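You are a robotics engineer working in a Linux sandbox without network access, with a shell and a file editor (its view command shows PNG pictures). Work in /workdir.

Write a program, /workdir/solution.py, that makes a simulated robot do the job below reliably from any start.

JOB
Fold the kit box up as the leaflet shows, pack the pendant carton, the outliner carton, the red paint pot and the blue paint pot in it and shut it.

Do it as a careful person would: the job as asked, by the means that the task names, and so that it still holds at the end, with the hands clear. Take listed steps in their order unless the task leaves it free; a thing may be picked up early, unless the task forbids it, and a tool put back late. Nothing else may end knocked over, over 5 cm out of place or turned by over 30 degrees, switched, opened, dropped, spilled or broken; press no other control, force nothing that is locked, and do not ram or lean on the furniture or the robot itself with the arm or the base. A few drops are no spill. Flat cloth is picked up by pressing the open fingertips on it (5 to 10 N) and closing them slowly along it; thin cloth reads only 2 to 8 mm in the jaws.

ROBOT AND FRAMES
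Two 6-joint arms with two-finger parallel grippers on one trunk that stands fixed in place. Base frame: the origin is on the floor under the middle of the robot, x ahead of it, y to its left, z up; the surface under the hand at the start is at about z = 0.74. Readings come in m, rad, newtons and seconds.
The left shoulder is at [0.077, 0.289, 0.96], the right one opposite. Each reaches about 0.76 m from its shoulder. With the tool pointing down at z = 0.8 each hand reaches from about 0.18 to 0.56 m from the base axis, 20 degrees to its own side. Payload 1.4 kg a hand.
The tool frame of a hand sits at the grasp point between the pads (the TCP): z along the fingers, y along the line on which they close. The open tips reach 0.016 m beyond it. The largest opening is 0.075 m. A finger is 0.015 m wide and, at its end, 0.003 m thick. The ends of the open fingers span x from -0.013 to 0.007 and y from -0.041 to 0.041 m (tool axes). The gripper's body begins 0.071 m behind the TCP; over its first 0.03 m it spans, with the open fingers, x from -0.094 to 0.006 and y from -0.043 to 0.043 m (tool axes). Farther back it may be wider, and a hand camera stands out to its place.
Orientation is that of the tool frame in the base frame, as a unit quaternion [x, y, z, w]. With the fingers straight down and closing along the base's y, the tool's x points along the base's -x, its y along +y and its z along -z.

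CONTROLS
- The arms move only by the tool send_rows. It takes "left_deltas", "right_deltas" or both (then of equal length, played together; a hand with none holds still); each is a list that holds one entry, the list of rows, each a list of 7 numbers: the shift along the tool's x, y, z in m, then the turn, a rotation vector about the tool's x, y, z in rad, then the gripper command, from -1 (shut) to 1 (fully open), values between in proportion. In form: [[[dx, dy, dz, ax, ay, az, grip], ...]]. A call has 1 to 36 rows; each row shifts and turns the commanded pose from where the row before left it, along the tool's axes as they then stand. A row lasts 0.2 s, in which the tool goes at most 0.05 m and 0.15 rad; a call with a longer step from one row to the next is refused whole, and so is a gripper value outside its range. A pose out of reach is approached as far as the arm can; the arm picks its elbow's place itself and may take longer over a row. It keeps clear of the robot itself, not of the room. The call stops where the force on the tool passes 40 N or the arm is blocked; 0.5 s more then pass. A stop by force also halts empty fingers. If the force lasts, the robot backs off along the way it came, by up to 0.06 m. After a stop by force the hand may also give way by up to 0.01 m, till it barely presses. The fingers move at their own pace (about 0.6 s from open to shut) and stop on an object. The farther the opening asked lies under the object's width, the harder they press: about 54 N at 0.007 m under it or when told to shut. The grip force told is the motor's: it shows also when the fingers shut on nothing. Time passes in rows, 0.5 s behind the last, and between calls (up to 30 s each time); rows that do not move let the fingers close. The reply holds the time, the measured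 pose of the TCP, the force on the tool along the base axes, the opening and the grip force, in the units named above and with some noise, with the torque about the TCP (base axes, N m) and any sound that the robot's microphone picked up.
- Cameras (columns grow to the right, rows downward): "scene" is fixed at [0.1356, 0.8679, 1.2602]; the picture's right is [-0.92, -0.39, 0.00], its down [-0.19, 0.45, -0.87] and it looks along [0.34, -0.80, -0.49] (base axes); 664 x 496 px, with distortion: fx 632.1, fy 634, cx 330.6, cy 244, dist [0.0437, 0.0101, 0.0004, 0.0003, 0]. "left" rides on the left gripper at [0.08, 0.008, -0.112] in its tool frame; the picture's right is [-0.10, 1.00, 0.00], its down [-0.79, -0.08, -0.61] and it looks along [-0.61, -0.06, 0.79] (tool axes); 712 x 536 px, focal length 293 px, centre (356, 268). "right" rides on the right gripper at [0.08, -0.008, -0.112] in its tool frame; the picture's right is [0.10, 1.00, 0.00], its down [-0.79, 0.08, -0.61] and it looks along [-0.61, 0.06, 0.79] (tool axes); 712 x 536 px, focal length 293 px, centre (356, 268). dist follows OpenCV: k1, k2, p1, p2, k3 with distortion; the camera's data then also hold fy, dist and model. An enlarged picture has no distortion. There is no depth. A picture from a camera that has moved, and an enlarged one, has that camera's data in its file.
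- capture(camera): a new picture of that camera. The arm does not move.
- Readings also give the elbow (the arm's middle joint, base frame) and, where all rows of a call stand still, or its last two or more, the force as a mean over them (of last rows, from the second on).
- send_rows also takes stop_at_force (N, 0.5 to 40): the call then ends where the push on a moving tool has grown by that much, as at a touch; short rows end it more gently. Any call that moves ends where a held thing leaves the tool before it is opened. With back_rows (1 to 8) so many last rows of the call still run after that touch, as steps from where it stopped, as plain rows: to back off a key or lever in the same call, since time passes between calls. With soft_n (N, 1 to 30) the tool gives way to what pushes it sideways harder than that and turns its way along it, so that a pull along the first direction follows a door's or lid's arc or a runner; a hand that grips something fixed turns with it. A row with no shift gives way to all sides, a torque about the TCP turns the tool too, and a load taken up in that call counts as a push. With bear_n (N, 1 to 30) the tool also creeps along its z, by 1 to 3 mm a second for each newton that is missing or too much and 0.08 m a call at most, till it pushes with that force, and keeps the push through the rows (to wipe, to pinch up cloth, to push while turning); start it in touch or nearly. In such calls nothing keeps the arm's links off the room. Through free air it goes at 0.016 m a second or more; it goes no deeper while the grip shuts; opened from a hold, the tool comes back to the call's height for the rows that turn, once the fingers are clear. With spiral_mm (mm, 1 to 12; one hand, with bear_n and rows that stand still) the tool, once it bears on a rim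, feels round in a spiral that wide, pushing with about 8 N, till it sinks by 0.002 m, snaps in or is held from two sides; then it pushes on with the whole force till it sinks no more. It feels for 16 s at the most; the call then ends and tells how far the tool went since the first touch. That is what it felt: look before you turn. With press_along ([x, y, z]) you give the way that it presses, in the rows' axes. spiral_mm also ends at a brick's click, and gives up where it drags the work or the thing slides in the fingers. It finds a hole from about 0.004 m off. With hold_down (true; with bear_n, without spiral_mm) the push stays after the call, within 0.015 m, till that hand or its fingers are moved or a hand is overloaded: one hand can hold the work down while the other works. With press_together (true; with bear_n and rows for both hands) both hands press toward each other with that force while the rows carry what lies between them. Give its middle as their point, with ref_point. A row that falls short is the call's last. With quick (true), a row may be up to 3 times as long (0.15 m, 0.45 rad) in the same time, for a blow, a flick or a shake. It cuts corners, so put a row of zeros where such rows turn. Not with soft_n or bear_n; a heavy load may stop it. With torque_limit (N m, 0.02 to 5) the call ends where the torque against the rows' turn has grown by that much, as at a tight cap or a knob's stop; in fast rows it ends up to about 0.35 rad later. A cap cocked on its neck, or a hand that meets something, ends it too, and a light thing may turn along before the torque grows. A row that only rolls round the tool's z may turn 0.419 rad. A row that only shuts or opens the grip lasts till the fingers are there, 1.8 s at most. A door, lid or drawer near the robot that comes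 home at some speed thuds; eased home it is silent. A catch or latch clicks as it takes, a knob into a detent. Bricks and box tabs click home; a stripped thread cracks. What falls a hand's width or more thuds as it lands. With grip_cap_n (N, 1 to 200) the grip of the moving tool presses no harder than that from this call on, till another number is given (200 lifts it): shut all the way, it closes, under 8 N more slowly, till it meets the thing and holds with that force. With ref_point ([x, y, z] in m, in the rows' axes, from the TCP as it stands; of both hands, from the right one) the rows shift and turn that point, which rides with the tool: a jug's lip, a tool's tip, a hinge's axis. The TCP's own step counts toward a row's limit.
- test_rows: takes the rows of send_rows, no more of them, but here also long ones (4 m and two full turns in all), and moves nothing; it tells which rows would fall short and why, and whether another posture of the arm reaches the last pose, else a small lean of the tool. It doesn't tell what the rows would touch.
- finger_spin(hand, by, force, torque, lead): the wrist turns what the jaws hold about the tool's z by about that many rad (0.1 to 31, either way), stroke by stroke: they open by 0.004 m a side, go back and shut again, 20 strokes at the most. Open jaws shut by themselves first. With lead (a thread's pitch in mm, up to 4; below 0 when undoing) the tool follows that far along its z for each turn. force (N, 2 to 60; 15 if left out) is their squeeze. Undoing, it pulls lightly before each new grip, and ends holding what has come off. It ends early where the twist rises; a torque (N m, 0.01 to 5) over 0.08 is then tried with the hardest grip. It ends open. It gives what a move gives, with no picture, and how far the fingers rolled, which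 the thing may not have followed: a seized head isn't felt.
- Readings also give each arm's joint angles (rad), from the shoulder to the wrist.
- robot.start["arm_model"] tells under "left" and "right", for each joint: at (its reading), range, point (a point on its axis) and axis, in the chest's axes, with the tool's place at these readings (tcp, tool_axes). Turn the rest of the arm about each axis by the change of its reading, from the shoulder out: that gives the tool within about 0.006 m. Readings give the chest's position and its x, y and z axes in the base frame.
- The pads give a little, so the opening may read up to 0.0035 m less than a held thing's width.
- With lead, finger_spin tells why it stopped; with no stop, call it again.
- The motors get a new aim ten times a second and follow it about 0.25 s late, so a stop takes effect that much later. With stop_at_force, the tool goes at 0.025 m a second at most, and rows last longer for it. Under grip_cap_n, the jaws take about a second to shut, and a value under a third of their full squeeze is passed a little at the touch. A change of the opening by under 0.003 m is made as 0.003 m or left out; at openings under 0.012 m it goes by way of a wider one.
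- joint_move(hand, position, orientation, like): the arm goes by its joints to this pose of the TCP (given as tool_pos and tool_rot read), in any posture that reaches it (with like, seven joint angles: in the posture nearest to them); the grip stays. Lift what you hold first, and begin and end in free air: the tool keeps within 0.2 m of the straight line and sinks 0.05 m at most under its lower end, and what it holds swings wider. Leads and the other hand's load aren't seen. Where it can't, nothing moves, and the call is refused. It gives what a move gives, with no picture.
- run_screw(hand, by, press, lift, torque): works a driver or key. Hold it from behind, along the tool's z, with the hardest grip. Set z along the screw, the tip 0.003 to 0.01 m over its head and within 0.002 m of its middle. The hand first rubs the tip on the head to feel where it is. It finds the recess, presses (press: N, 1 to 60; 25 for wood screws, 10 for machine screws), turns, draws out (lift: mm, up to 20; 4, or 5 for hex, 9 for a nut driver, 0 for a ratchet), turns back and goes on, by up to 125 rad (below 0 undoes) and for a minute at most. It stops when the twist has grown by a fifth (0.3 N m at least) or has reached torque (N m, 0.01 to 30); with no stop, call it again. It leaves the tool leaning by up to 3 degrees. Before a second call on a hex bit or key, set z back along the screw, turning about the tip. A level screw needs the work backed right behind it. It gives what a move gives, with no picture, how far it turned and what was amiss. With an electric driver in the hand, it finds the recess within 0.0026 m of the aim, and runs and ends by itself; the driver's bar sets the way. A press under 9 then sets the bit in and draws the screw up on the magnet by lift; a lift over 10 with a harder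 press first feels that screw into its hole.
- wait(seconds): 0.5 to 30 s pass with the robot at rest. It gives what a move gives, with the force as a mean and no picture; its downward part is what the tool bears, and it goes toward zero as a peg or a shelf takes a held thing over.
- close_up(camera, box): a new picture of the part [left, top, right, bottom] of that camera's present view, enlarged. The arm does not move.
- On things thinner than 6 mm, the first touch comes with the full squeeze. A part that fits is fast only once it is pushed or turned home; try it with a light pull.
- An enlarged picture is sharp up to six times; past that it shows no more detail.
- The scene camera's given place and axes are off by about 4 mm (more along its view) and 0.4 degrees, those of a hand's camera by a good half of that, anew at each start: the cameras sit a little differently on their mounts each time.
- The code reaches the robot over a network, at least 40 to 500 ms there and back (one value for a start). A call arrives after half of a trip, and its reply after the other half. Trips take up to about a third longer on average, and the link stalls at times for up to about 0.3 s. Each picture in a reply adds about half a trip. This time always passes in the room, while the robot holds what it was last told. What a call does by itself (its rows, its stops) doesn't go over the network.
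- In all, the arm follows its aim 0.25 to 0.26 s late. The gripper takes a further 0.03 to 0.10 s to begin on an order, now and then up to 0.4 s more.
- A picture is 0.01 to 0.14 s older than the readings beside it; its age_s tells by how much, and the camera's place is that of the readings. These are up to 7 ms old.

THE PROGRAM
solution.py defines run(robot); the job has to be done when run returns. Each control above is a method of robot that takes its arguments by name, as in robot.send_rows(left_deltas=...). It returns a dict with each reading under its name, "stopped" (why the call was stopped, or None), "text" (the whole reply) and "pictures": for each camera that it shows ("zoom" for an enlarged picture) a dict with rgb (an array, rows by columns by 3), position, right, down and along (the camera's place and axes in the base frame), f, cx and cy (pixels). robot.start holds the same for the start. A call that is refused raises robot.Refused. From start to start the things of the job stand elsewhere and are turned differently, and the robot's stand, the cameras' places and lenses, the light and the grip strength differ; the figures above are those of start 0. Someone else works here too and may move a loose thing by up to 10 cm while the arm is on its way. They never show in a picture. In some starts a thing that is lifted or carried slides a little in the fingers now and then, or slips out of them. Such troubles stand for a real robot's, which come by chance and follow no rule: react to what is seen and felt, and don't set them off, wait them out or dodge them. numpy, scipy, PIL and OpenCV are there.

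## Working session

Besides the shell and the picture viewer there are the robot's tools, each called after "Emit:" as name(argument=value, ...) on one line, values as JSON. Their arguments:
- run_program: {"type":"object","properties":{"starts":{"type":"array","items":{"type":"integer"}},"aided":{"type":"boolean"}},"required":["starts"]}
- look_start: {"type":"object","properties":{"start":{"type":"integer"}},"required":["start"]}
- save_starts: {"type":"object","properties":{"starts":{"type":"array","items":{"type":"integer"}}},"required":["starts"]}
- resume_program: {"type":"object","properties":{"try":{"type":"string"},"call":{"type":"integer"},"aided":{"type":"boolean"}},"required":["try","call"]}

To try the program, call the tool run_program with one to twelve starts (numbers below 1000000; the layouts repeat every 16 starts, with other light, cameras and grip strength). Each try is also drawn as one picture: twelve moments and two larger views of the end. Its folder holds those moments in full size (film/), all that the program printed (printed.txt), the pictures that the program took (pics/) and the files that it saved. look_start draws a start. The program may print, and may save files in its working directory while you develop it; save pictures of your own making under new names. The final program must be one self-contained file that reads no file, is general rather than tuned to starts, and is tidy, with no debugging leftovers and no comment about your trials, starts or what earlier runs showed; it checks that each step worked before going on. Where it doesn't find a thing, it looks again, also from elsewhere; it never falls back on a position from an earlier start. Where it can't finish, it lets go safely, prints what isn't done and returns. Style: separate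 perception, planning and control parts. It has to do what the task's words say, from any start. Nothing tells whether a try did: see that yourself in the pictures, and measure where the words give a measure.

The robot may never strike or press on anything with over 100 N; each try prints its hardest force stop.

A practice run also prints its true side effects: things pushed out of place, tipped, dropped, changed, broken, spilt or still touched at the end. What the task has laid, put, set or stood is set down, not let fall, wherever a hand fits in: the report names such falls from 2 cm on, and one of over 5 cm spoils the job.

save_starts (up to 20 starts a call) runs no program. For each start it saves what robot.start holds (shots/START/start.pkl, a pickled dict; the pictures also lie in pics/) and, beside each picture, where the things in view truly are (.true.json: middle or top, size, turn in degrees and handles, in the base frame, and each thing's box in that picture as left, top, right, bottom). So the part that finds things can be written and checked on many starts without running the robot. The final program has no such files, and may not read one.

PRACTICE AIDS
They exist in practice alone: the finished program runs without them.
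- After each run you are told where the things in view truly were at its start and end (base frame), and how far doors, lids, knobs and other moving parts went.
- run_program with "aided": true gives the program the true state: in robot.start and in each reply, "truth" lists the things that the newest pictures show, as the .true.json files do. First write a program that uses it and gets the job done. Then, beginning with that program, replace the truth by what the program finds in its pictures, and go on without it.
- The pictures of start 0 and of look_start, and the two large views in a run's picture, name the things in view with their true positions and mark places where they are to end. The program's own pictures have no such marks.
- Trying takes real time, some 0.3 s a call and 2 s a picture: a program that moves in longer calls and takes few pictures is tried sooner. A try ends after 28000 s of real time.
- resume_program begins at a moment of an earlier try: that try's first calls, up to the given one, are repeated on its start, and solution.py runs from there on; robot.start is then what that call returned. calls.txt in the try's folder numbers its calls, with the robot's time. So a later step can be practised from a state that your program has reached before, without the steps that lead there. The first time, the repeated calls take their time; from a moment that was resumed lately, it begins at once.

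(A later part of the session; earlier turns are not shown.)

```bash
cd /workdir; cat src/a_geometry.py src/b_models.py
```

```text
"""Fold a mailer box from its flat blank, pack four things in it and shut it.

Lengths are in millimetres, forces in newtons, joint angles in radians, all other angles in degrees.
The parts: geometry, models (box, arm), perception, planning, control, and the job itself.
"""
import itertools
import re
from dataclasses import dataclass, field, replace
from functools import cached_property, partial

import cv2
import numpy as np
from scipy.spatial.transform import Rotation

# ======================================================================================
# Geometry
# ======================================================================================

X, Y, Z = np.eye(3)
DOWN = np.diag([-1.0, 1.0, -1.0])  # fingers down, closing along y


class Trouble(Exception):
    """A step of the job could not be done."""


def vec(*values):
    return np.array(values, float)


def unit(v):
    return v / np.linalg.norm(v, axis=-1, keepdims=True)


def sind(degrees):
    return np.sin(np.radians(degrees))


def cosd(degrees):
    return np.cos(np.radians(degrees))


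def wrapped(degrees):
    return (degrees + 180) % 360 - 180


def exp_rot(v):
    """Rotation matrices of rotation vectors, for any leading shape."""
    v = np.asarray(v, float)
    return Rotation.from_rotvec(v.reshape(-1, 3)).as_matrix().reshape(v.shape + (3,))


def log_rot(R):
    return Rotation.from_matrix(R.reshape(-1, 3, 3)).as_rotvec().reshape(R.shape[:-1])


def turn(axis, degrees):
    return exp_rot(np.radians(np.asarray(degrees, float))[..., None] * axis)


def apply(R, v):
    return np.einsum("...ij,...j->...i", R, v)


def transposed(R):
    return np.swapaxes(R, -1, -2)


def tool_turn(yaw, lean_x=0.0, lean_y=0.0):
    """The tool pointing down, turned by yaw, its upper end leaning toward +x and +y."""
    return exp_rot(np.radians([-lean_y, lean_x, 0.0])) @ turn(Z, yaw) @ DOWN


def inside_polygon(polygon, points):
    a = np.asarray(polygon, float)
    b = np.roll(a, -1, 0)
    x, y = points[:, :1], points[:, 1:2]
    with np.errstate(divide="ignore", invalid="ignore"):
        crossing = (b[:, 0] - a[:, 0]) * (y - a[:, 1]) / (b[:, 1] - a[:, 1]) + a[:, 0]
    return (((a[:, 1] > y) != (b[:, 1] > y)) & (x < crossing)).sum(1) % 2 == 1


def block_points(xs, ys, zs):
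    return np.array(list(itertools.product(xs, ys, zs)), float)


def block_distance(points, low, high):
    """Signed distance of points from an axis-aligned block."""
    out = np.maximum(low - points, points - high)
    return np.linalg.norm(np.maximum(out, 0), axis=-1) + np.minimum(out.max(-1), 0)


# ======================================================================================
# Model of the box
# ======================================================================================
# Box frame: origin on the table under the middle of the base, y toward the lid, z up.

CARD = 3.0  # thickness
TABLE = 740.0  # the arms' errors are reckoned so that the table is at this height


@dataclass
class Panel:
    parent: str
    pivot: tuple  # a point of its crease, in the flat blank
    axis: tuple  # direction of its crease
    outline: list


def mirrored(outline):
    return [(-x, y) for x, y in outline[::-1]]


def make_panels():
    def whole(half):
        return half + mirrored(half)

    panels = {
        "base": Panel("", (0, 0), (1, 0), whole([(76.5, -81.5), (76.5, 81.5)])),
        "front": Panel("base", (0, -81.5), (-1, 0), whole([(77.5, -134.5), (77.5, -81.5)])),
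        "top": Panel("front", (0, -134.5), (-1, 0), whole([(73.5, -141.3), (73.5, -134.5)])),
        "inner": Panel("top", (0, -141.3), (-1, 0),
                       whole([(24, -191), (25.5, -194), (58, -194), (59.5, -191), (70.5, -191), (73.5, -141.3)])),
        "back": Panel("base", (0, 81.5), (1, 0), whole([(76.5, 81.5), (76.5, 134.5)])),
        "lid": Panel("back", (0, 134.5), (1, 0), whole([(72.3, 134.5), (72.3, 288)])),
        "flap": Panel("lid", (0, 288), (1, 0), whole([(67, 288), (56, 331)])),
    }
    side = [(76.5, -78.2), (129.5, -78.2), (129.5, 78.2), (76.5, 78.2)]
    ear = [(79.7, 78.2), (127.7, 78.2), (127.7, 119), (118, 137), (79.7, 137)]
    wing = [(72, 138.5), (81, 140), (90, 146), (99, 156), (108, 170), (117, 189), (117, 262), (72, 279)]
    for sign, mark, placed in ((1, "+", list), (-1, "-", mirrored)):
        panels["side" + mark] = Panel("base", (76.5 * sign, 0), (0, -sign), placed(side))
        panels["back ear" + mark] = Panel("side" + mark, (0, 78.2), (1, 0), placed(ear))
        panels["front ear" + mark] = Panel("side" + mark, (0, -78.2), (-1, 0),
                                           placed([(x, -y) for x, y in ear[::-1]]))
        panels["wing" + mark] = Panel("lid", (72 * sign, 0), (0, -sign), placed(wing))
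    return panels


PANELS = make_panels()
CREASES = list(PANELS)[1:]
GRID = block_points(np.arange(-128, 130, 8), np.arange(-190, 332, 8), (0,))
FACES = {name: GRID[inside_polygon(panel.outline, GRID)] for name, panel in PANELS.items()}
PIVOTS, AXES = (np.array([vec(*getattr(PANELS[name], key), 0) for name in CREASES]) for key in ("pivot", "axis"))


def family(name):
    """A panel and all that hang on it."""
    return [name] + [n for child, panel in PANELS.items() if panel.parent == name for n in family(child)]


def rest_angle(folded_to):
    """The angle that a crease springs back to after it was held for a while."""
    return 0.6 * folded_to


@dataclass
class Box:
    R: np.ndarray
    origin: np.ndarray
    angles: dict = field(default_factory=lambda: dict.fromkeys(PANELS, 0.0))

    def at(self, x, y, z):
        return self.origin + self.R @ vec(x, y, z)

    def local(self, points):
        return (points - self.origin) @ self.R

    def folded(self, angles):
        return replace(self, angles={**self.angles, **angles})

    @property
    def yaw(self):
        return np.degrees(np.arctan2(self.R[1, 0], self.R[0, 0]))

    def moved(self, x, y, yaw):
        return replace(self, R=turn(Z, yaw), origin=vec(x, y, self.origin[2]))

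    def toward(self, other, share, turn_share=None):
        """The box on its way to the place of another."""
        x, y, _ = self.origin + share * (other.origin - self.origin)
        return self.moved(x, y, self.yaw + (share if turn_share is None else turn_share) * wrapped(other.yaw - self.yaw))

    def apart(self, other):
        """About how far its parts are from those of another."""
        return np.linalg.norm(other.origin - self.origin) + 2.5 * abs(wrapped(other.yaw - self.yaw))

    def frames(self):
        """For each panel, the map (R, t) from the flat blank's mid-plane to the room."""
        frames = {"base": (self.R, self.at(0, 0, CARD / 2))}
        for name, fold, pivot in zip(CREASES, turn(AXES, [self.angles[name] for name in CREASES]), PIVOTS):
            R, t = frames[PANELS[name].parent]
            frames[name] = (R @ fold, R @ (pivot - fold @ pivot) + t)
        return frames

    def cloud(self):
        """Points all over the card."""
        return np.vstack([FACES[name] @ R.T + t for name, (R, t) in self.frames().items()])

    def hinges(self):
        """A point of each crease, and the direction of each."""
        R, t = (np.array(each)[1:] for each in zip(*self.frames().values()))
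        return apply(R, PIVOTS) + t, apply(R, AXES)

    def crease(self, name):
        """A point of a panel's crease, its direction, the way out of the parent, the parent's normal."""
        panel = PANELS[name]
        R, t = self.frames()[panel.parent]
        axis, normal = R @ vec(*panel.axis, 0), R[:, 2]
        return R @ vec(*panel.pivot, 0) + t, axis, np.cross(normal, axis), normal

    def distance(self, points, ignore=()):
        """Distance of points from the panels that are off the table."""
        nearest = np.full(points.shape[:-1], 999.0)
        for name, (R, t) in self.frames().items():
            outline = np.array(PANELS[name].outline, float)
            if name not in ignore and self.local(outline @ R[:, :2].T + t)[:, 2].max() > 2 * CARD:
                low, high = vec(*outline.min(0), -CARD / 2), vec(*outline.max(0), CARD / 2)
                nearest = np.minimum(nearest, block_distance((points - t) @ R, low, high))
        return nearest


# ======================================================================================
# Models of the other things
# ======================================================================================

@dataclass
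class Placed:
    """Something that stands on a level surface."""
    origin: np.ndarray = None
    yaw: float = 0.0

    def at(self, x, y, z):
        return self.origin + turn(Z, self.yaw) @ vec(x, y, z)

    def local(self, points):
        return (points - self.origin) @ turn(Z, self.yaw)


class Table(Placed):
    """Its near right corner; x runs along the wall, y along the near edge."""

    def support(self, points):
        """How far points are from the edges; negative beyond them."""
        return self.local(points)[..., :2].min(-1)

    def wall_distance(self, points):
        return self.local(points)[..., 1]


class Leaflet(Placed):
    """The middle of its bottom edge; it leans back toward its x."""
    WIDTH, DEPTH, HEIGHT = 420.0, 180.0, 265.0

    def distance(self, points):
        x, y, z = np.moveaxis(self.local(points), -1, 0)
        before = (self.DEPTH * z - self.HEIGHT * x) / np.hypot(self.DEPTH, self.HEIGHT)
        return np.hypot(np.maximum(np.maximum(before, z - self.HEIGHT), 0), np.maximum(np.abs(y) - self.WIDTH / 2 - 15, 0))


@dataclass
class Item(Placed):
    """A thing to pack: a carton with a white label, or a pot with a coloured lid."""
    name: str = ""
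    size: tuple = ()
    colour: str = None  # of the lid, or of the stripe beside the label
    label: float = 0.0  # its width; a pot has none

    def corners(self):
        length, width, height = self.size
        return np.array([self.at(*corner) for corner in block_points((-length / 2, length / 2), (-width / 2, width / 2), (0, height))])

    def distance(self, points):
        local, (length, width, height) = self.local(points), self.size
        if not self.label:
            local = np.stack([np.linalg.norm(local[..., :2], axis=-1), 0 * local[..., 1], local[..., 2]], -1)
        return block_distance(local, vec(-length / 2, -width / 2, 0), vec(length / 2, width / 2, height))


ITEMS = [Item(name="pendant carton", size=(52, 52, 20), colour="green", label=39),
         Item(name="outliner carton", size=(85, 28, 20), label=21),
         Item(name="red paint pot", size=(39, 39, 24), colour="red"),
         Item(name="blue paint pot", size=(39, 39, 24), colour="blue")]


# ======================================================================================
# Model of an arm
# ======================================================================================

HANDS = ("left", "right")
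MOVING_JOINTS = [0, 1, 3, 4, 5, 6]  # the third of the seven readings never changes
STIFFNESS = vec(80, 80, 80, 10, 10, 10) * 1e3  # N mm / rad
DEAD_BAND = vec(0.007, 0.018, 0.013, 0.012, 0.011, 0.013)  # lag that the joints' friction causes
GIVE = vec(0.8, 0.8, 0.9, 7, 7, 5) * 1e-6  # rad / N mm that the motors do not read
MAX_OPENING = 75.0
TIP = vec(0, 0, 15.5)  # end of the shut fingers in the tool frame


def fingertip(side, opening, edge=0.0):
    """End of the pad of one finger (side +1 or -1) in the tool frame."""
    return TIP + vec(edge, side * opening / 2, 0)


def hand_spheres(opening):
    """Spheres (x, y, z, radius) in the tool frame that stand for the hand, the fingers' ends first."""
    spheres = []
    for height, thickness, back, count in ((1, 3, -6, 2), (12, 4.5, -17, 3), (25, 6, -30, 4), (42, 12, -50, 5),
                                           (58, 19, -70, 5), (70, 23, -85, 5)):
        radius = thickness / 2
        for x, side in itertools.product(np.linspace(6 - radius, back, count), (1, -1)):
            spheres.append((x, side * (opening / 2 + radius), TIP[2] - height, radius))
    spheres += [(x, y, -84, 20) for x in (-78, -44, -10) for y in (-26, 0, 26)]
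    spheres += [(x, side * (opening / 2 + 10), -86, 16) for x in (-80, -8) for side in (1, -1)]
    spheres += [(-44, 0, z, 34) for z in (-115, -145, -178)] + [(-82, 0, -108, 20)]
    spheres += [(x, 0, -120, 12) for x in (10, 32, 54)] + [(86, 0, -114, 25)]
    return np.array(spheres)


FINGER_ENDS = 10  # so many of the first spheres may touch the work


class Arm:
    """Kinematics in closed form, with this arm's own errors as far as they have been measured."""

    MOUNT, SHOULDER, UPPER, FOREARM, WRIST = vec(60, -300, 960), 20.0, 264.0, vec(-60, 245), 74.0
    TOOL = vec(44, 0, 166.3)
    ZERO_TURN = np.array([[1.0, 0, 0], [0, 0, 1], [0, -1, 0]])
    # The errors: lasting and posture-bound offsets of the joints, shift and droop of the mount,
    # shift and turn of the camera on the hand.
    LASTING, LOCAL, SHIFT, DROOP, LENS, LENS_TURN = (slice(a, b) for a, b in zip((0, 6, 12, 15, 16, 19), (6, 12, 15, 16, 19, 22)))
    ERROR_SPREAD = np.r_[np.radians([0.6, 0.8, 0.8, 2.5, 2.5, 2.5] + [0.22] * 6), [25] * 3, 0.012, [2.5] * 3, [0.005] * 3]

    def __init__(self, name, start):
        self.name = name
        self.mirror = vec(1, -1 if name == "left" else 1, 1)
        model = start["arm_model"][name]
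        self.limits = np.array(model["range"])[MOVING_JOINTS].T
        self.limits[0, 2] = 0.45  # keeps the elbow bent
        self.start_joints = np.array(model["at"])[MOVING_JOINTS]
        self.errors = np.zeros(len(self.ERROR_SPREAD))
        p, R = self.pose(self.start_joints)
        picture = start["pictures"][name]
        self.lens = R.T @ (np.array(picture["position"]) * 1e3 - p)
        self.lens_turn = R.T @ camera_axes(picture)
        self.focal, self.centre = picture["f"], vec(picture["cx"], picture["cy"])

    def chain(self, q):
        """Axes of the joints, a point on each, and the tool's pose, as the motors read them."""
        q = np.asarray(q, float)
        R = exp_rot(q[..., :1] * Z)
        at = self.MOUNT + 0 * q[..., :3]
        axes, points = [R[..., 2]], [at]
        links = (self.SHOULDER * X, self.UPPER * Z, self.FOREARM[0] * X + self.FOREARM[1] * Z, self.WRIST * Z, 0 * X)
        for joint, (axis, link) in enumerate(zip((Y, Y, Y, X, Y), links), 1):
            at = at + R @ link
            axes.append(R @ axis)
            points.append(at)
            R = R @ exp_rot(q[..., joint, None] * axis)
        R = R @ self.ZERO_TURN
        m = self.mirror
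        return (np.stack(axes, -2) * m * m[1], np.stack(points, -2) * m, (at + R @ self.TOOL) * m,
                R * np.outer(m, m))

    def pose(self, q):
        return self.chain(q)[2:]

    def joints(self, p, R):
        """Joint readings for a pose of the tool; nan where it is too far."""
        R = R * np.outer(self.mirror, self.mirror)
        wrist = p * self.mirror - R @ self.TOOL - self.MOUNT
        q1 = np.arctan2(wrist[..., 1], wrist[..., 0])
        Q = exp_rot(-q1[..., None] * Z) @ R @ self.ZERO_TURN.T
        q5 = np.arccos(np.clip(Q[..., 1, 1], -1, 1))
        q6 = np.arctan2(Q[..., 1, 0], -Q[..., 1, 2])
        pitch = np.arctan2(Q[..., 0, 1], Q[..., 2, 1]) % (2 * np.pi)
        out = np.hypot(wrist[..., 0], wrist[..., 1]) - self.SHOULDER - self.WRIST * np.sin(pitch)
        up = wrist[..., 2] - self.WRIST * np.cos(pitch)
        forearm = np.linalg.norm(self.FOREARM)
        with np.errstate(invalid="ignore"):
            bend = np.arccos((out ** 2 + up ** 2 - self.UPPER ** 2 - forearm ** 2) / (2 * self.UPPER * forearm))
        q2 = np.arctan2(out, up) - np.arctan2(forearm * np.sin(bend), self.UPPER + forearm * np.cos(bend))
        q3 = bend - np.arctan2(*self.FOREARM)
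        return np.stack([q1, q2, q3, pitch - q2 - q3, q5, q6], -1)

    def torques(self, q, force, point):
        """Joint torques with which a point of the tool exerts a force."""
        axes, points, p, R = self.chain(q)
        arms = (p + apply(R, point))[..., None, :] - points
        return (axes * np.cross(arms, np.asarray(force)[..., None, :])).sum(-1)

    def dead_band(self, q):
        """The lag from friction, which grows with the load on shoulder and elbow."""
        points = self.chain(q)[1]
        stretch = np.clip((np.linalg.norm((points[4] - points[0])[:2]) - 350) / 130, -1, 1)
        return DEAD_BAND * (1 + stretch * vec(0, 0.45, 0.3, 0, 0, 0))

    def misreading(self, q, errors):
        return errors[..., self.LASTING] + errors[..., self.LOCAL] + GIVE * self.torques(q, -14.0 * Z, vec(-44, 0, -100))

    def mounting(self, errors):
        """The turn and the shift that take the arm from where it is told to stand to where it stands."""
        droop, mount = exp_rot(errors[..., self.DROOP] * Y), self.MOUNT * self.mirror
        return droop, mount - droop @ mount + errors[..., self.SHIFT]

    def true_pose(self, q, errors=None):
        errors = self.errors if errors is None else errors
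        (p, R), (droop, shift) = self.pose(q + self.misreading(q, errors)), self.mounting(errors)
        return apply(droop, p) + shift, droop @ R

    def true_joints(self, p, R):
        """Joint readings at which the tool truly has this pose."""
        droop, shift = self.mounting(self.errors)
        true = self.joints((p - shift) @ droop, droop.T @ R)
        return true - self.misreading(np.nan_to_num(true) - self.errors[self.LASTING], self.errors)

    def lens_pose(self, errors):
        """The camera in the tool frame."""
        return self.lens + errors[..., self.LENS], exp_rot(errors[..., self.LENS_TURN]) @ self.lens_turn

    def camera_pose(self, q, errors=None):
        errors = self.errors if errors is None else errors
        (p, R), (lens, lens_turn) = self.true_pose(q, errors), self.lens_pose(errors)
        return p + apply(R, lens), R @ lens_turn

    def margin(self, q):
        """Distance from the nearest joint limit; negative beyond it."""
        return np.nan_to_num(np.minimum(q - self.limits[0], self.limits[1] - q), nan=-9.0).min(-1)

    def spheres(self, q, opening):
        """Middles and radii of the spheres that stand for hand and arm."""
        axes, points, p, R = self.chain(np.nan_to_num(q) + self.errors[self.LASTING])
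        hand = hand_spheres(opening)
        middles = [p[..., None, :] + hand[:, :3] @ transposed(R)]
        elbow, wrist = points[..., 2:3, :], points[..., 3:4, :]
        middles.append(points[..., 4:5, :] - 62 * self.mirror[1] * axes[..., 4:5, :])
        middles.append(wrist + (elbow - wrist) * np.linspace(0, 1, 5)[:, None])
        droop, shift = self.mounting(self.errors)
        return np.concatenate(middles, -2) @ droop.T + shift, np.r_[hand[:, 3], 42, 42, 40, 40, 40, 44]


def camera_axes(picture):
    return Rotation.from_matrix(np.array([picture["right"], picture["down"], picture["along"]]).T).as_matrix()
```

```bash
cd /workdir; cat src/c_perception.py
```

```text
# ======================================================================================
# Perception
# ======================================================================================

BEAM_FRONT, BEAM_TOP = 168.0, 858.0  # the beam that carries the arms
COARSE = 4  # pixels to one pixel of a coarse picture


def hand_hulls(opening):
    """Sets of points in the tool frame whose hulls cover what the camera sees of its own hand."""
    def section(side, height, back, thickness):
        return block_points((6, back), (side * opening / 2, side * (opening / 2 + thickness)), (TIP[2] - height,))

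    sections = (0, -7, 3), (25, -28, 6), (48, -52, 15), (74, -88, 25)
    wide = opening / 2 + 24
    return ([np.vstack([section(side, *a), section(side, *b)]) for side in (1, -1) for a, b in zip(sections, sections[1:])]
            + [block_points((-94, 6), (-wide, wide), (-57, -70)), block_points((-94, 6), (-45, 45), (-70, -92)),
               block_points((-75, -8), (-34, 34), (-90, -150))])


@dataclass
class Camera:
    eye: np.ndarray
    axes: np.ndarray
    focal: float
    centre: np.ndarray

    def local(self, points):
        return (points - self.eye) @ self.axes

    def project(self, points):
        local = self.local(points)
        return local[..., :2] / np.maximum(local[..., 2:], 12.0) * self.focal + self.centre

    def onto_level(self, pixels, z):
        rays = np.column_stack([(pixels - self.centre) / self.focal, np.ones(len(pixels))]) @ self.axes.T
        return self.eye + rays * (z - self.eye[2]) / np.minimum(rays[:, 2:], -1e-3)

    def canvas(self, shrink=1):
        return np.zeros((round(2 * self.centre[1] / shrink), round(2 * self.centre[0] / shrink)), np.uint8)

    def cover(self, hulls, shrink=1):
        """Mask of the pixels that the hulls of sets of points cover."""
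        mask = self.canvas(shrink)
        for points in hulls:
            if self.local(points)[:, 2].max() > 20:
                cv2.fillConvexPoly(mask, cv2.convexHull(np.int32(self.project(points) / shrink)), 1)
        return mask


def look_up(image, pixels, outside=0.0):
    """The image's values at pixels (an array of rows of them)."""
    if not pixels.size:
        return np.zeros(pixels.shape[:-1] + image.shape[2:])
    return cv2.remap(image, np.float32(pixels), None, cv2.INTER_LINEAR, borderValue=(outside,) * 3)


def brownness(rgb):
    red, green, blue = np.moveaxis(rgb, -1, 0)
    return np.minimum(red - blue, 1.9 * (green - blue)) / (red + blue + 12)


def free_pixels(camera, hulls):
    return np.float32(1 - cv2.dilate(camera.cover(hulls), np.ones((17, 17), np.uint8)))


def hulls_of_arm(arm, q, opening):
    p, R = arm.true_pose(q)
    cube = block_points(*[(-0.9, 0.9)] * 3)
    return ([p + hull @ R.T for hull in hand_hulls(opening)]
            + [middle + radius * cube for middle, radius in zip(*arm.spheres(q, opening)) if radius > 11])


class View:
    """A picture of a hand's camera, and what its colours tell."""

    def __init__(self, arm, opening, picture, obstacles=()):
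        R = camera_axes(picture) @ arm.lens_turn.T
        self.arm, self.opening, self.q = arm, opening, arm.joints(np.array(picture["position"]) * 1e3 - R @ arm.lens, R)
        p, R = arm.true_pose(self.q)
        own = [p + hull @ R.T for hull in hand_hulls(opening)]
        beam = block_points(np.linspace(-100, BEAM_FRONT - 8, 4), np.linspace(-430, 430, 12), (775, BEAM_TOP))
        self.free = free_pixels(self.camera(), [*own, beam, *obstacles])
        body = picture["rgb"][-110:-10, 290:420].mean((0, 1))  # the hand's body has no colour
        self.rgb = cv2.GaussianBlur(np.float32(picture["rgb"] * (body.mean() / body)), (0, 0), 0.7)
        self.light = np.log(self.rgb.min(-1) + 8)
        self.light -= np.median(self.light[self.free > 0])

    @cached_property
    def shows(self):
        """For some kinds of surface, an image that is 1 where they show and -1 elsewhere."""
        red, green, blue = np.moveaxis(self.rgb, -1, 0)
        brown = brownness(cv2.GaussianBlur(self.rgb, (0, 0), 1.5))
        kinds = {"card": (brown - 0.15) / 0.07,
                 "table": (np.maximum(-brown, brown - 0.11) - 0.04) / 0.04,
                 "red": ((red - np.maximum(green, blue)) / (red + 10) - 0.45) / 0.15,
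                 "blue": ((blue - red) / (blue + 10) - 0.46) / 0.12,
                 "green": ((green - np.maximum(red, blue)) / (green + 30) - 0.18) / 0.2}
        return {kind: np.clip(image, -1, 1) * self.free for kind, image in kinds.items()} | {"light": self.light}

    @cached_property
    def flutes(self):
        red = self.rgb[..., 0]
        filled = cv2.morphologyEx(red, cv2.MORPH_CLOSE, np.ones((13, 13), np.uint8))
        return cv2.GaussianBlur(np.maximum((filled - red) / (filled + 10) - 0.12, 0), (0, 0), 1.2) * self.free

    @cached_property
    def near_flutes(self):
        return cv2.dilate(cv2.GaussianBlur(self.flutes, (0, 0), 1.5), np.ones((5, 5), np.uint8))

    @cached_property
    def coarse_card(self):
        return cv2.resize(self.shows["card"], None, fx=1 / COARSE, fy=1 / COARSE, interpolation=cv2.INTER_AREA)

    def camera(self, errors=None):
        return Camera(*self.arm.camera_pose(self.q, errors), self.arm.focal, self.arm.centre)


# --- The box's edges as a camera sees them ---------------------------------------------

class Rims:
    """Points along the outlines of all panels, in the flat blank."""

    STEP = 4.0

    def __init__(self):
        rows = []
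        for index, panel in enumerate(PANELS.values()):
            corners = np.array(panel.outline, float)
            for a, b in zip(corners, np.roll(corners, -1, 0)):
                count, along = max(int(np.linalg.norm(b - a) / self.STEP), 1), unit(b - a)
                rows += [(*a + (b - a) * k / count, along[1], -along[0], index, k > 0) for k in range(count)]
        rows = np.array(rows)
        self.points, self.outward, self.panel, self.straight = rows[:, :2], rows[:, 2:4], np.int32(rows[:, 4]), rows[:, 5] > 0
        beyond = self.points + self.outward
        cut = ~np.any([inside_polygon(panel.outline, beyond) for panel in PANELS.values()], 0)
        self.fluted = cut & self.straight & (np.abs(self.outward[:, 0]) > 0.8)  # these cuts show the dark flutes
        self.starts = np.flatnonzero(np.diff(self.panel)) + 1
        self.low, self.high = (np.array([end(panel.outline, 0) for panel in PANELS.values()]) for end in (np.min, np.max))
        self.hangs_on = np.array([[name in family(crease) for crease in CREASES] for name in PANELS])[self.panel]

    def of(self, names):
        return self.hangs_on[:, [CREASES.index(name) for name in names]].any(1)


RIMS = Rims()


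class Outline:
    """The rims of a box in a camera's picture."""

    def __init__(self, box, camera):
        self.box, self.camera = box, camera
        self.turns, self.shifts = (np.array(each) for each in zip(*box.frames().values()))
        R = self.turns[RIMS.panel]
        self.middle = apply(R[..., :2], RIMS.points) + self.shifts[RIMS.panel]
        self.outward, self.normal = apply(R[..., :2], RIMS.outward), R[..., 2]
        self.toward = unit(camera.eye - self.middle)
        self.facing = (self.toward * self.outward).sum(1)

    def mask(self, shrink):
        mask = self.camera.canvas(shrink)
        for face in (CARD / 2, -CARD / 2):
            pixels = np.clip(self.camera.project(self.middle + face * self.normal), -9e3, 9e3)
            for polygon in np.split(np.int32(((pixels + 0.5) / shrink - 0.5) * 16), RIMS.starts):
                cv2.fillPoly(mask, [polygon], 1, shift=4)
        return mask

    def marks(self, points, chosen):
        """For chosen points: index, place, pixel, outward normal in the picture, pixels a mm along the rim."""
        index = np.flatnonzero(chosen & (self.camera.local(points)[:, 2] > 40))
        points, project = points[index], self.camera.project
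        pixels = project(points)
        along = project(points + np.cross(self.normal[index], self.outward[index])) - pixels
        normals = unit(along[:, ::-1] * (1, -1) + 1e-9)
        normals *= np.sign(((pixels - project(self.middle[index] - 3 * self.outward[index])) * normals).sum(1))[:, None]
        return index, points, pixels, normals, along

    def borders(self):
        """Marks on the rims that border on the background."""
        side = -np.sign((self.toward * self.normal).sum(1) * self.facing)
        marks = self.marks(self.middle + CARD / 2 * side[:, None] * self.normal, RIMS.straight)
        beyond = (marks[2][:, None] + vec(4, 8)[:, None] * marks[3][:, None] - 0.5) / 2
        clear = look_up(np.float32(self.mask(2)), beyond, 1.0).max(1) < 0.5
        return [each[clear] for each in marks]

    def flutes(self):
        """Marks on the fluted cuts that show."""
        marks = self.marks(self.middle, RIMS.fluted & (self.facing > 0.3))
        point = (marks[1][None] + 0.6 * self.outward[marks[0]] - self.shifts[:, None]) @ self.turns
        eye = (self.camera.eye - self.shifts)[:, None] @ self.turns
        crossed = point[..., 2] * eye[..., 2] < 0
        hit = (point + (eye - point) * (point[..., 2] / np.where(crossed, point[..., 2] - eye[..., 2], 1))[..., None])[..., :2]
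        blocked = crossed & (hit > RIMS.low[:, None] - 1).all(-1) & (hit < RIMS.high[:, None] + 1).all(-1)
        blocked[RIMS.panel[marks[0]], np.arange(len(marks[0]))] = False
        return [each[~blocked.any(0)] for each in marks]


def sweep_across(image, pixels, normals, along, offsets):
    """The image's values across rims, each averaged over a flute's period along its rim."""
    across = pixels[:, None] + offsets[:, None] * normals[:, None]
    return np.mean([look_up(image, across + step * along[:, None]) for step in (-2.8, -0.9, 0.9, 2.8)], 0)


def strongest(strength, offsets, radius):
    """For each row, the offset of the peak and its height. Near peaks are preferred."""
    rows = np.arange(len(strength))[:, None]
    peak = np.argmax(strength * np.exp(-0.5 * (offsets / radius) ** 2), 1)[:, None]
    near = np.clip(peak + np.arange(-3, 4), 0, len(offsets) - 1)
    weights = np.maximum(strength[rows, near] - 0.5 * strength[rows, peak], 0) + 1e-9
    return (offsets[near] * weights).sum(1) / weights.sum(1), strength[rows, peak][:, 0]


def find_borders(view, marks, radius):
    """How far along their normals the card ends; nan where it doesn't."""
    offsets = np.arange(-radius - 3, radius + 3.1, 0.5)
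    brown = brownness(sweep_across(view.rgb, *marks[2:], offsets))
    free = sweep_across(view.free, *marks[2:], offsets) > 0.99
    fall = (brown[:, :-6] - brown[:, 6:]) * ((brown[:, :-6] > 0.14) & (brown[:, 6:] < 0.17) & free[:, :-6] & free[:, 6:])
    offset, strength = strongest(fall, offsets[3:-3], radius)
    return np.where(strength > 0.1, offset, np.nan)


def find_flutes(view, marks, radius):
    offsets = np.arange(-radius, radius + 0.1, 0.5)
    offset, strength = strongest(sweep_across(view.flutes, *marks[2:], offsets), offsets, radius)
    return np.where(strength > 0.05, offset, np.nan)


def in_sight(free, marks):
    seen = look_up(free, marks[2][:, None] + vec(-1, 1)[:, None] * marks[3][:, None]).min(1) > 0.99
    return [each[seen] for each in marks]


def agreement(view, box, camera):
    """How well a box explains a picture, roughly in mm^2."""
    outline = Outline(box, camera)
    pixel = COARSE * np.linalg.norm(camera.eye - box.origin) / camera.focal
    marks = in_sight(view.free, outline.flutes())
    dark = look_up(view.near_flutes, marks[2][None])[0]
    return (outline.mask(COARSE) * view.coarse_card).sum() * pixel ** 2 + 30 * np.clip((dark - 0.04) / 0.04, -1, 1).sum()


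def find_fingertips(view):
    """Pairs of a point of the tool and its pixel, for those open fingertips that stand out clearly."""
    camera, (p, R) = view.camera(), view.arm.true_pose(view.q)
    light, found = np.log(view.rgb.mean(-1) + 8), []
    shifts = np.stack(np.meshgrid(*[np.arange(-14, 14.1, 0.25)] * 2), -1)
    for side in (1, -1) if view.opening > 30 else ():
        def pixel(thickness, height, x=6.0):
            return camera.project(p + R @ (TIP + vec(x, side * (view.opening / 2 + thickness), -height)))

        def contrast(marks, outward):
            return np.mean([np.minimum(look_up(light, mark + shifts + outward) - look_up(light, mark + shifts - outward), 0.9)
                            for mark in marks], 0)

        across = unit(pixel(1, 0) - pixel(0, 0))
        heights = (3, 5, 7, 9, 11)
        edges = np.array([contrast([pixel(0, 0, x) for x in (3, 1, -1, -3, -5)], -across),
                          contrast([pixel(3 + 0.12 * height, height) for height in heights], across),
                          contrast([pixel(thickness, 0) for thickness in (1, 1.5, 2)], vec(0, -1))])
        best = np.argmax(np.maximum(edges, 0).prod(0))
        if edges.reshape(3, -1)[:, best].min() > 0.15:
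            found.append((TIP + vec(6, side * (view.opening / 2 + 1.5), 0), pixel(1.5, 0) + shifts.reshape(-1, 2)[best]))
    return found


class Tracker:
    """Kalman filter over the box's place, the angles of its creases and the errors of both arms."""

    PLACE, ANGLES = np.arange(3), 3 + np.arange(len(CREASES))
    ERRORS = {name: 3 + len(CREASES) + i * len(Arm.ERROR_SPREAD) + np.arange(len(Arm.ERROR_SPREAD)) for i, name in enumerate(HANDS)}
    ENOUGH = 0.6  # share of the outline that a picture has to confirm

    def __init__(self, arms):
        self.arms = arms
        spread = np.r_[np.ones(3), np.full(len(CREASES), 0.2), Arm.ERROR_SPREAD, Arm.ERROR_SPREAD]
        self.state, self.covariance = np.zeros(len(spread)), np.diag(spread ** 2)
        for name, arm in arms.items():  # the readings are about right in front of each shoulder
            place = vec(350, -300, 850) * arm.mirror
            q = arm.joints(place, DOWN)
            slopes = np.zeros((3, len(spread)))
            slopes[:, self.ERRORS[name]] = self.camera_slopes(lambda errors: arm.true_pose(q, errors), arm.errors)[:3]
            self.adopt(*self.solve(self.state, slopes, place - 3 * Z - arm.true_pose(q)[0], 1 / vec(3, 3, 8) ** 2))

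    def adopt(self, state, covariance):
        self.state, self.covariance = state, covariance
        for name, arm in self.arms.items():
            arm.errors = state[self.ERRORS[name]]

    def box(self, state=None):
        state = self.state if state is None else state
        return Box(turn(Z, state[2]), vec(*state[:2], TABLE), dict(zip(["base"] + CREASES, [0.0, *state[self.ANGLES]])))

    def angles(self, names):
        return self.ANGLES[[CREASES.index(name) for name in names]]

    def doubt(self, names):
        return np.sqrt(np.diag(self.covariance)[self.angles(names)].max(initial=0))

    def reset(self, index, values, spread):
        state, covariance = self.state.copy(), self.covariance.copy()
        covariance[index], covariance[:, index] = 0, 0
        state[index], covariance[index, index] = values, np.square(spread)
        self.adopt(state, covariance)

    def forget_posture(self, hand):
        self.reset(self.ERRORS[hand][Arm.LOCAL], 0, Arm.ERROR_SPREAD[Arm.LOCAL])

    def expect(self, box, shift=8.0, swivel=3.0):
        """The box has been handled, and should now be like this."""
        angles = np.array([box.angles[name] for name in CREASES])
        self.reset(self.PLACE, (*box.origin[:2], box.yaw), (shift, shift, swivel))
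        self.reset(self.ANGLES, angles, np.interp(angles, (4, 20), (0.4, 3.0)))

    @staticmethod
    def camera_slopes(pose, errors):
        """How a pose shifts and turns with each of the arm's errors."""
        p, R = pose(errors + np.vstack([np.zeros(len(errors)), np.diag(Arm.ERROR_SPREAD * 1e-3)]))
        return (np.column_stack([p[1:] - p[0], log_rot(R[1:] @ R[0].T)]) / (Arm.ERROR_SPREAD[:, None] * 1e-3)).T

    def solve(self, state, slopes, misses, weights):
        """The state and its covariance after measurements that miss their values at this state."""
        inverse = np.linalg.inv(self.covariance)
        covariance = np.linalg.inv(inverse + slopes.T @ (slopes * weights[:, None]))
        return state + covariance @ (slopes.T @ (weights * misses) + inverse @ (self.state - state)), covariance

    def slopes(self, outline, marks, hand, camera_slopes):
        """How the marks move along their normals with each part of the state, and how far they may be off."""
        index, points, _, normals, _ = marks
        camera, box = outline.camera, outline.box
        local = camera.local(points)
        scale = camera.focal / local[:, 2]
        pull = np.column_stack([normals, -(normals * local[:, :2]).sum(1) / local[:, 2]]) * scale[:, None] @ camera.axes.T
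        moment = np.cross(points, pull)
        pivots, axes = box.hinges()
        slopes = np.zeros((len(index), len(self.state)))
        slopes[:, :2] = pull[:, :2]
        slopes[:, 2] = np.radians(moment[:, 2] - np.cross(box.origin, pull)[:, 2])
        slopes[:, self.ANGLES] = np.radians(moment @ axes.T - pull @ np.cross(axes, pivots).T) * RIMS.hangs_on[index]
        slopes[:, self.ERRORS[hand]] = -np.column_stack([pull, moment - np.cross(camera.eye, pull)]) @ camera_slopes
        return slopes, 0.8 + 0.7 * scale

    def fit(self, view, state, radii, ignored=()):
        """Fits the state to a picture, searching ever closer. Also tells for each mark on the outline if it was met."""
        hand, covariance = view.arm.name, self.covariance
        for radius in radii:
            errors = state[self.ERRORS[hand]]
            outline = Outline(self.box(state), view.camera(errors))
            camera_slopes = self.camera_slopes(lambda e: view.arm.camera_pose(view.q, e), errors)
            parts = []
            for marks, find, doubt in ((outline.borders(), find_borders, 1.0), (outline.flutes(), find_flutes, 2.5)):
                marks = in_sight(view.free, [each[~RIMS.of(ignored)[marks[0]]] for each in marks])
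                if len(marks[0]) and (find is find_borders or radius <= 8):
                    slopes, noise = self.slopes(outline, marks, hand, camera_slopes)
                    parts.append((slopes, doubt * noise, find(view, marks, radius), np.full(len(noise), find is find_borders)))
            if not parts:
                return state, covariance, np.zeros(0, bool)
            slopes, noise, misses, border = (np.concatenate(each) for each in zip(*parts))
            found, misses, better = ~np.isnan(misses), np.nan_to_num(misses), state
            for width in (1.0, 0.5, 0.25, 0.25):
                left = misses - slopes @ (better - state)
                weights = found / (1 + (left / (width * radius + 0.5)) ** 2) ** 2 / (noise * max(radius / 4, 1)) ** 2
                better, covariance = self.solve(state, slopes, misses, weights)
            state = better
        return state, covariance, (found & (np.abs(left) < noise))[border]

    def see_fingertips(self, views):
        """Tells where the camera sits on the hand, from views with fully open jaws."""
        arm, sightings = views[0].arm, [each for view in views for each in find_fingertips(view)]
        for side in (1, -1):
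            points, pixels = (np.array([each[i] for each in sightings if each[0][1] * side > 0]) for i in (0, 1))
            agreeing = [np.linalg.norm(pixels - pixel, axis=1) < 1.5 for pixel in pixels]
            if max(map(sum, agreeing), default=0) < 2:
                continue
            chosen = max(agreeing, key=sum)
            errors = arm.errors + np.vstack([0 * arm.errors, np.diag(Arm.ERROR_SPREAD * 1e-3)])
            seen = np.array([Camera(*arm.lens_pose(each), arm.focal, arm.centre).project(points[chosen].mean(0)) for each in errors])
            slopes = np.zeros((2, len(self.state)))
            slopes[:, self.ERRORS[arm.name]] = (seen[1:] - seen[0]).T / (Arm.ERROR_SPREAD * 1e-3)
            self.adopt(*self.solve(self.state, slopes, pixels[chosen].mean(0) - seen[0], np.full(2, 3.0)))

    def scan(self, view, state, name):
        """The angle of a crease that explains the picture best."""
        box, camera = self.box(state), view.camera(state[self.ERRORS[view.arm.name]])
        return max(np.r_[box.angles[name], 0:140:6], key=lambda angle: agreement(view, box.folded({name: angle}), camera)
                   - 2 * abs(angle - box.angles[name]))

    def see(self, view, loose=(), radius=24):
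        """Takes a picture in, if the box can be fitted to it; the loose creases may have any angle.
        Gives the share of the box's outline that was met, or None if too little of it is in sight."""
        self.forget_posture(view.arm.name)
        before = self.state, self.covariance
        state = self.fit(view, self.state, [r for r in (45, 32, 24, 16, 10, 6) if r <= radius], loose)[0]
        for name in loose:
            state[self.angles([name])] = self.scan(view, state, name)
            self.reset(self.angles([name]), state[self.angles([name])], 8.0)
        state, covariance, met = self.fit(view, state, (8, 5, 4, 3))
        share = met.mean() if len(met) >= 40 else None
        self.adopt(*((state, covariance) if share and share >= self.ENOUGH else before))
        return share

    def foresee(self, hand, q, free, wanted):
        """How unsure the wanted parts of the state would be after a picture from these joint angles."""
        arm = self.arms[hand]
        outline = Outline(self.box(), Camera(*arm.camera_pose(q), arm.focal, arm.centre))
        camera_slopes = self.camera_slopes(lambda errors: arm.camera_pose(q, errors), arm.errors)
        information = np.linalg.inv(self.covariance)
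        for marks, doubt in ((outline.borders(), 1.0), (outline.flutes(), 4.0)):
            slopes, noise = self.slopes(outline, in_sight(free, marks), hand, camera_slopes)
            information += slopes.T @ (slopes / (doubt * noise[:, None]) ** 2)
        return np.linalg.slogdet(np.linalg.inv(information)[np.ix_(wanted, wanted)])[1]


# --- Finding things in maps of the table -----------------------------------------------

class Survey:
    """Maps of level planes, made of some views."""

    def __init__(self, views, middle=(450, 0), half=(550, 800), cell=5.0):
        self.views, self.cell = views, cell
        self.grid = np.stack(np.meshgrid(*(m + np.arange(-h, h, cell) for m, h in zip(middle, half)), indexing="ij"), -1)

    def points(self, z):
        return np.dstack([self.grid, np.full(self.grid.shape[:2], z)])

    def map(self, kind, z):
        """The mean of what the views show at each cell; near views count more."""
        points, total, weight = self.points(z), 0.0, 1e-6
        for view in self.views:
            camera = view.camera()
            pixels, local = camera.project(points), camera.local(points)
            seen = (look_up(view.free, pixels) > 0.99) * (local[..., 2] > 40) * (400 / np.linalg.norm(local, axis=-1)) ** 3
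            total, weight = total + seen * look_up(view.shows[kind], pixels), weight + seen
        return np.float32(total / weight)

    def match(self, parts, yaws, allowed=True):
        """The origin and yaw at which a pattern scores best, and its score. A part of the pattern is a map and
        points (x, y); it scores the map's mean over them."""
        reach = int(max(np.linalg.norm(points[:, :2], axis=1).max() for _, points in parts) / self.cell) + 2
        best = (-np.inf, None, 0.0)
        for yaw in yaws:
            total = np.where(allowed, 0.0, -9.0)
            for image, points in parts:
                pattern = np.zeros((2 * reach + 1,) * 2, np.float32)
                cells = np.int32(np.round(points[:, :2] @ turn(Z, yaw)[:2, :2].T / self.cell)) + reach
                np.add.at(pattern, tuple(cells.T), 1 / len(points))
                total = total + cv2.filter2D(image, -1, pattern, borderType=cv2.BORDER_CONSTANT)
            if total.max() > best[0]:
                best = (total.max(), vec(*self.grid.reshape(-1, 2)[total.argmax()], TABLE), yaw)
        return best[1], best[2], best[0]


def patch(x0, x1, y0, y1, step=4.0):
    return block_points(np.arange(x0 + step / 2, x1, step), np.arange(y0 + step / 2, y1, step), (0,))


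def find_table(views):
    survey = Survey(views)
    top = survey.map("table", TABLE)
    inside = np.vstack([patch(0, 25, 0, 900), patch(0, 400, 0, 25)])
    outside = np.vstack([patch(-25, 0, -25, 900), patch(0, 400, -25, 0)])
    origin, yaw, score = survey.match([(top, inside), (-top, outside)], np.arange(-70, 71, 2))
    return Table(origin, yaw) if score > 0.5 else None


def find_leaflet(views, table):
    survey, half = Survey(views), Leaflet.WIDTH / 2
    top = survey.map("table", TABLE)
    ends = np.vstack([patch(-10, 10, y, y + 25) for y in (half + 5, -half - 30)])
    parts = [(-top, patch(0, 15, -half, half)), (top, patch(-15, 0, -half, half)), (top / 2, ends)]
    origin, yaw, score = survey.match(parts, table.yaw + np.arange(-50, 51, 2), table.support(survey.points(TABLE)) > 150)
    return Leaflet(origin, yaw) if score > 1.0 else None


def locate_box(views, box):
    """Searches the whole table for a box that is folded like this one."""
    survey, points = Survey(views), box.moved(0, 0, 0).cloud()
    levels = 25 * np.round((points[:, 2] - TABLE) / 25)
    parts = [(survey.map("card", TABLE + level) * np.float32(np.mean(levels == level)), points[levels == level])
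             for level in set(levels)]
    origin, yaw, score = survey.match(parts, np.arange(-180, 180, 4))
    return box.moved(*origin[:2], yaw) if score > 0.25 else None


def item_pattern(survey, item, z, band):
    """The rim of the label or lid of an item that stands at height z, inside and outside."""
    (length, width, height), grid = item.size, patch(-60, 60, -60, 60, survey.cell / 2)
    if item.label:
        shift = (width - item.label) / 2 * bool(item.colour)
        beyond = (np.abs(grid[:, :2] - (0, shift)) - (length / 2, item.label / 2)).max(1)
        image = survey.map("light", z + height)
    else:
        beyond = np.linalg.norm(grid, axis=1) - length / 2
        image = survey.map(item.colour, z + height - 3) / 2
    parts = [(image, grid[(beyond < 0) & (beyond > -band)]), (-image, grid[(beyond > 0) & (beyond < band)])]
    if item.label and item.colour:
        stripe = patch(-length / 2, length / 2, -width / 2, width / 2 - item.label, survey.cell / 2)
        parts.append((survey.map(item.colour, z + height) * 0.3, stripe))
    return parts


def measure_item(view, item, doubt=15):
    """The item's exact place, if the view shows it about where it is thought to be."""
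    survey = Survey([view], item.origin[:2], (doubt + 56,) * 2, 1.0)
    near = np.linalg.norm(survey.grid - item.origin[:2], axis=-1) < doubt
    yaws = item.yaw + np.arange(-16, 17, 2) if item.label else [0]
    origin, yaw, score = survey.match(item_pattern(survey, item, item.origin[2], 3), yaws, near)
    return replace(item, origin=vec(*origin[:2], item.origin[2]), yaw=yaw) if score > 0.4 else None


def find_item(views, item, possible):
    """Searches the places that are possible."""
    survey = Survey(views, (430, 0), (350, 600), 3.0)
    yaws = range(-180, 180, 10) if item.label else [0]
    origin, yaw, score = survey.match(item_pattern(survey, item, TABLE, 7), yaws, possible(survey.points(TABLE)))
    return replace(item, origin=origin, yaw=yaw) if score > 0.3 else None
```

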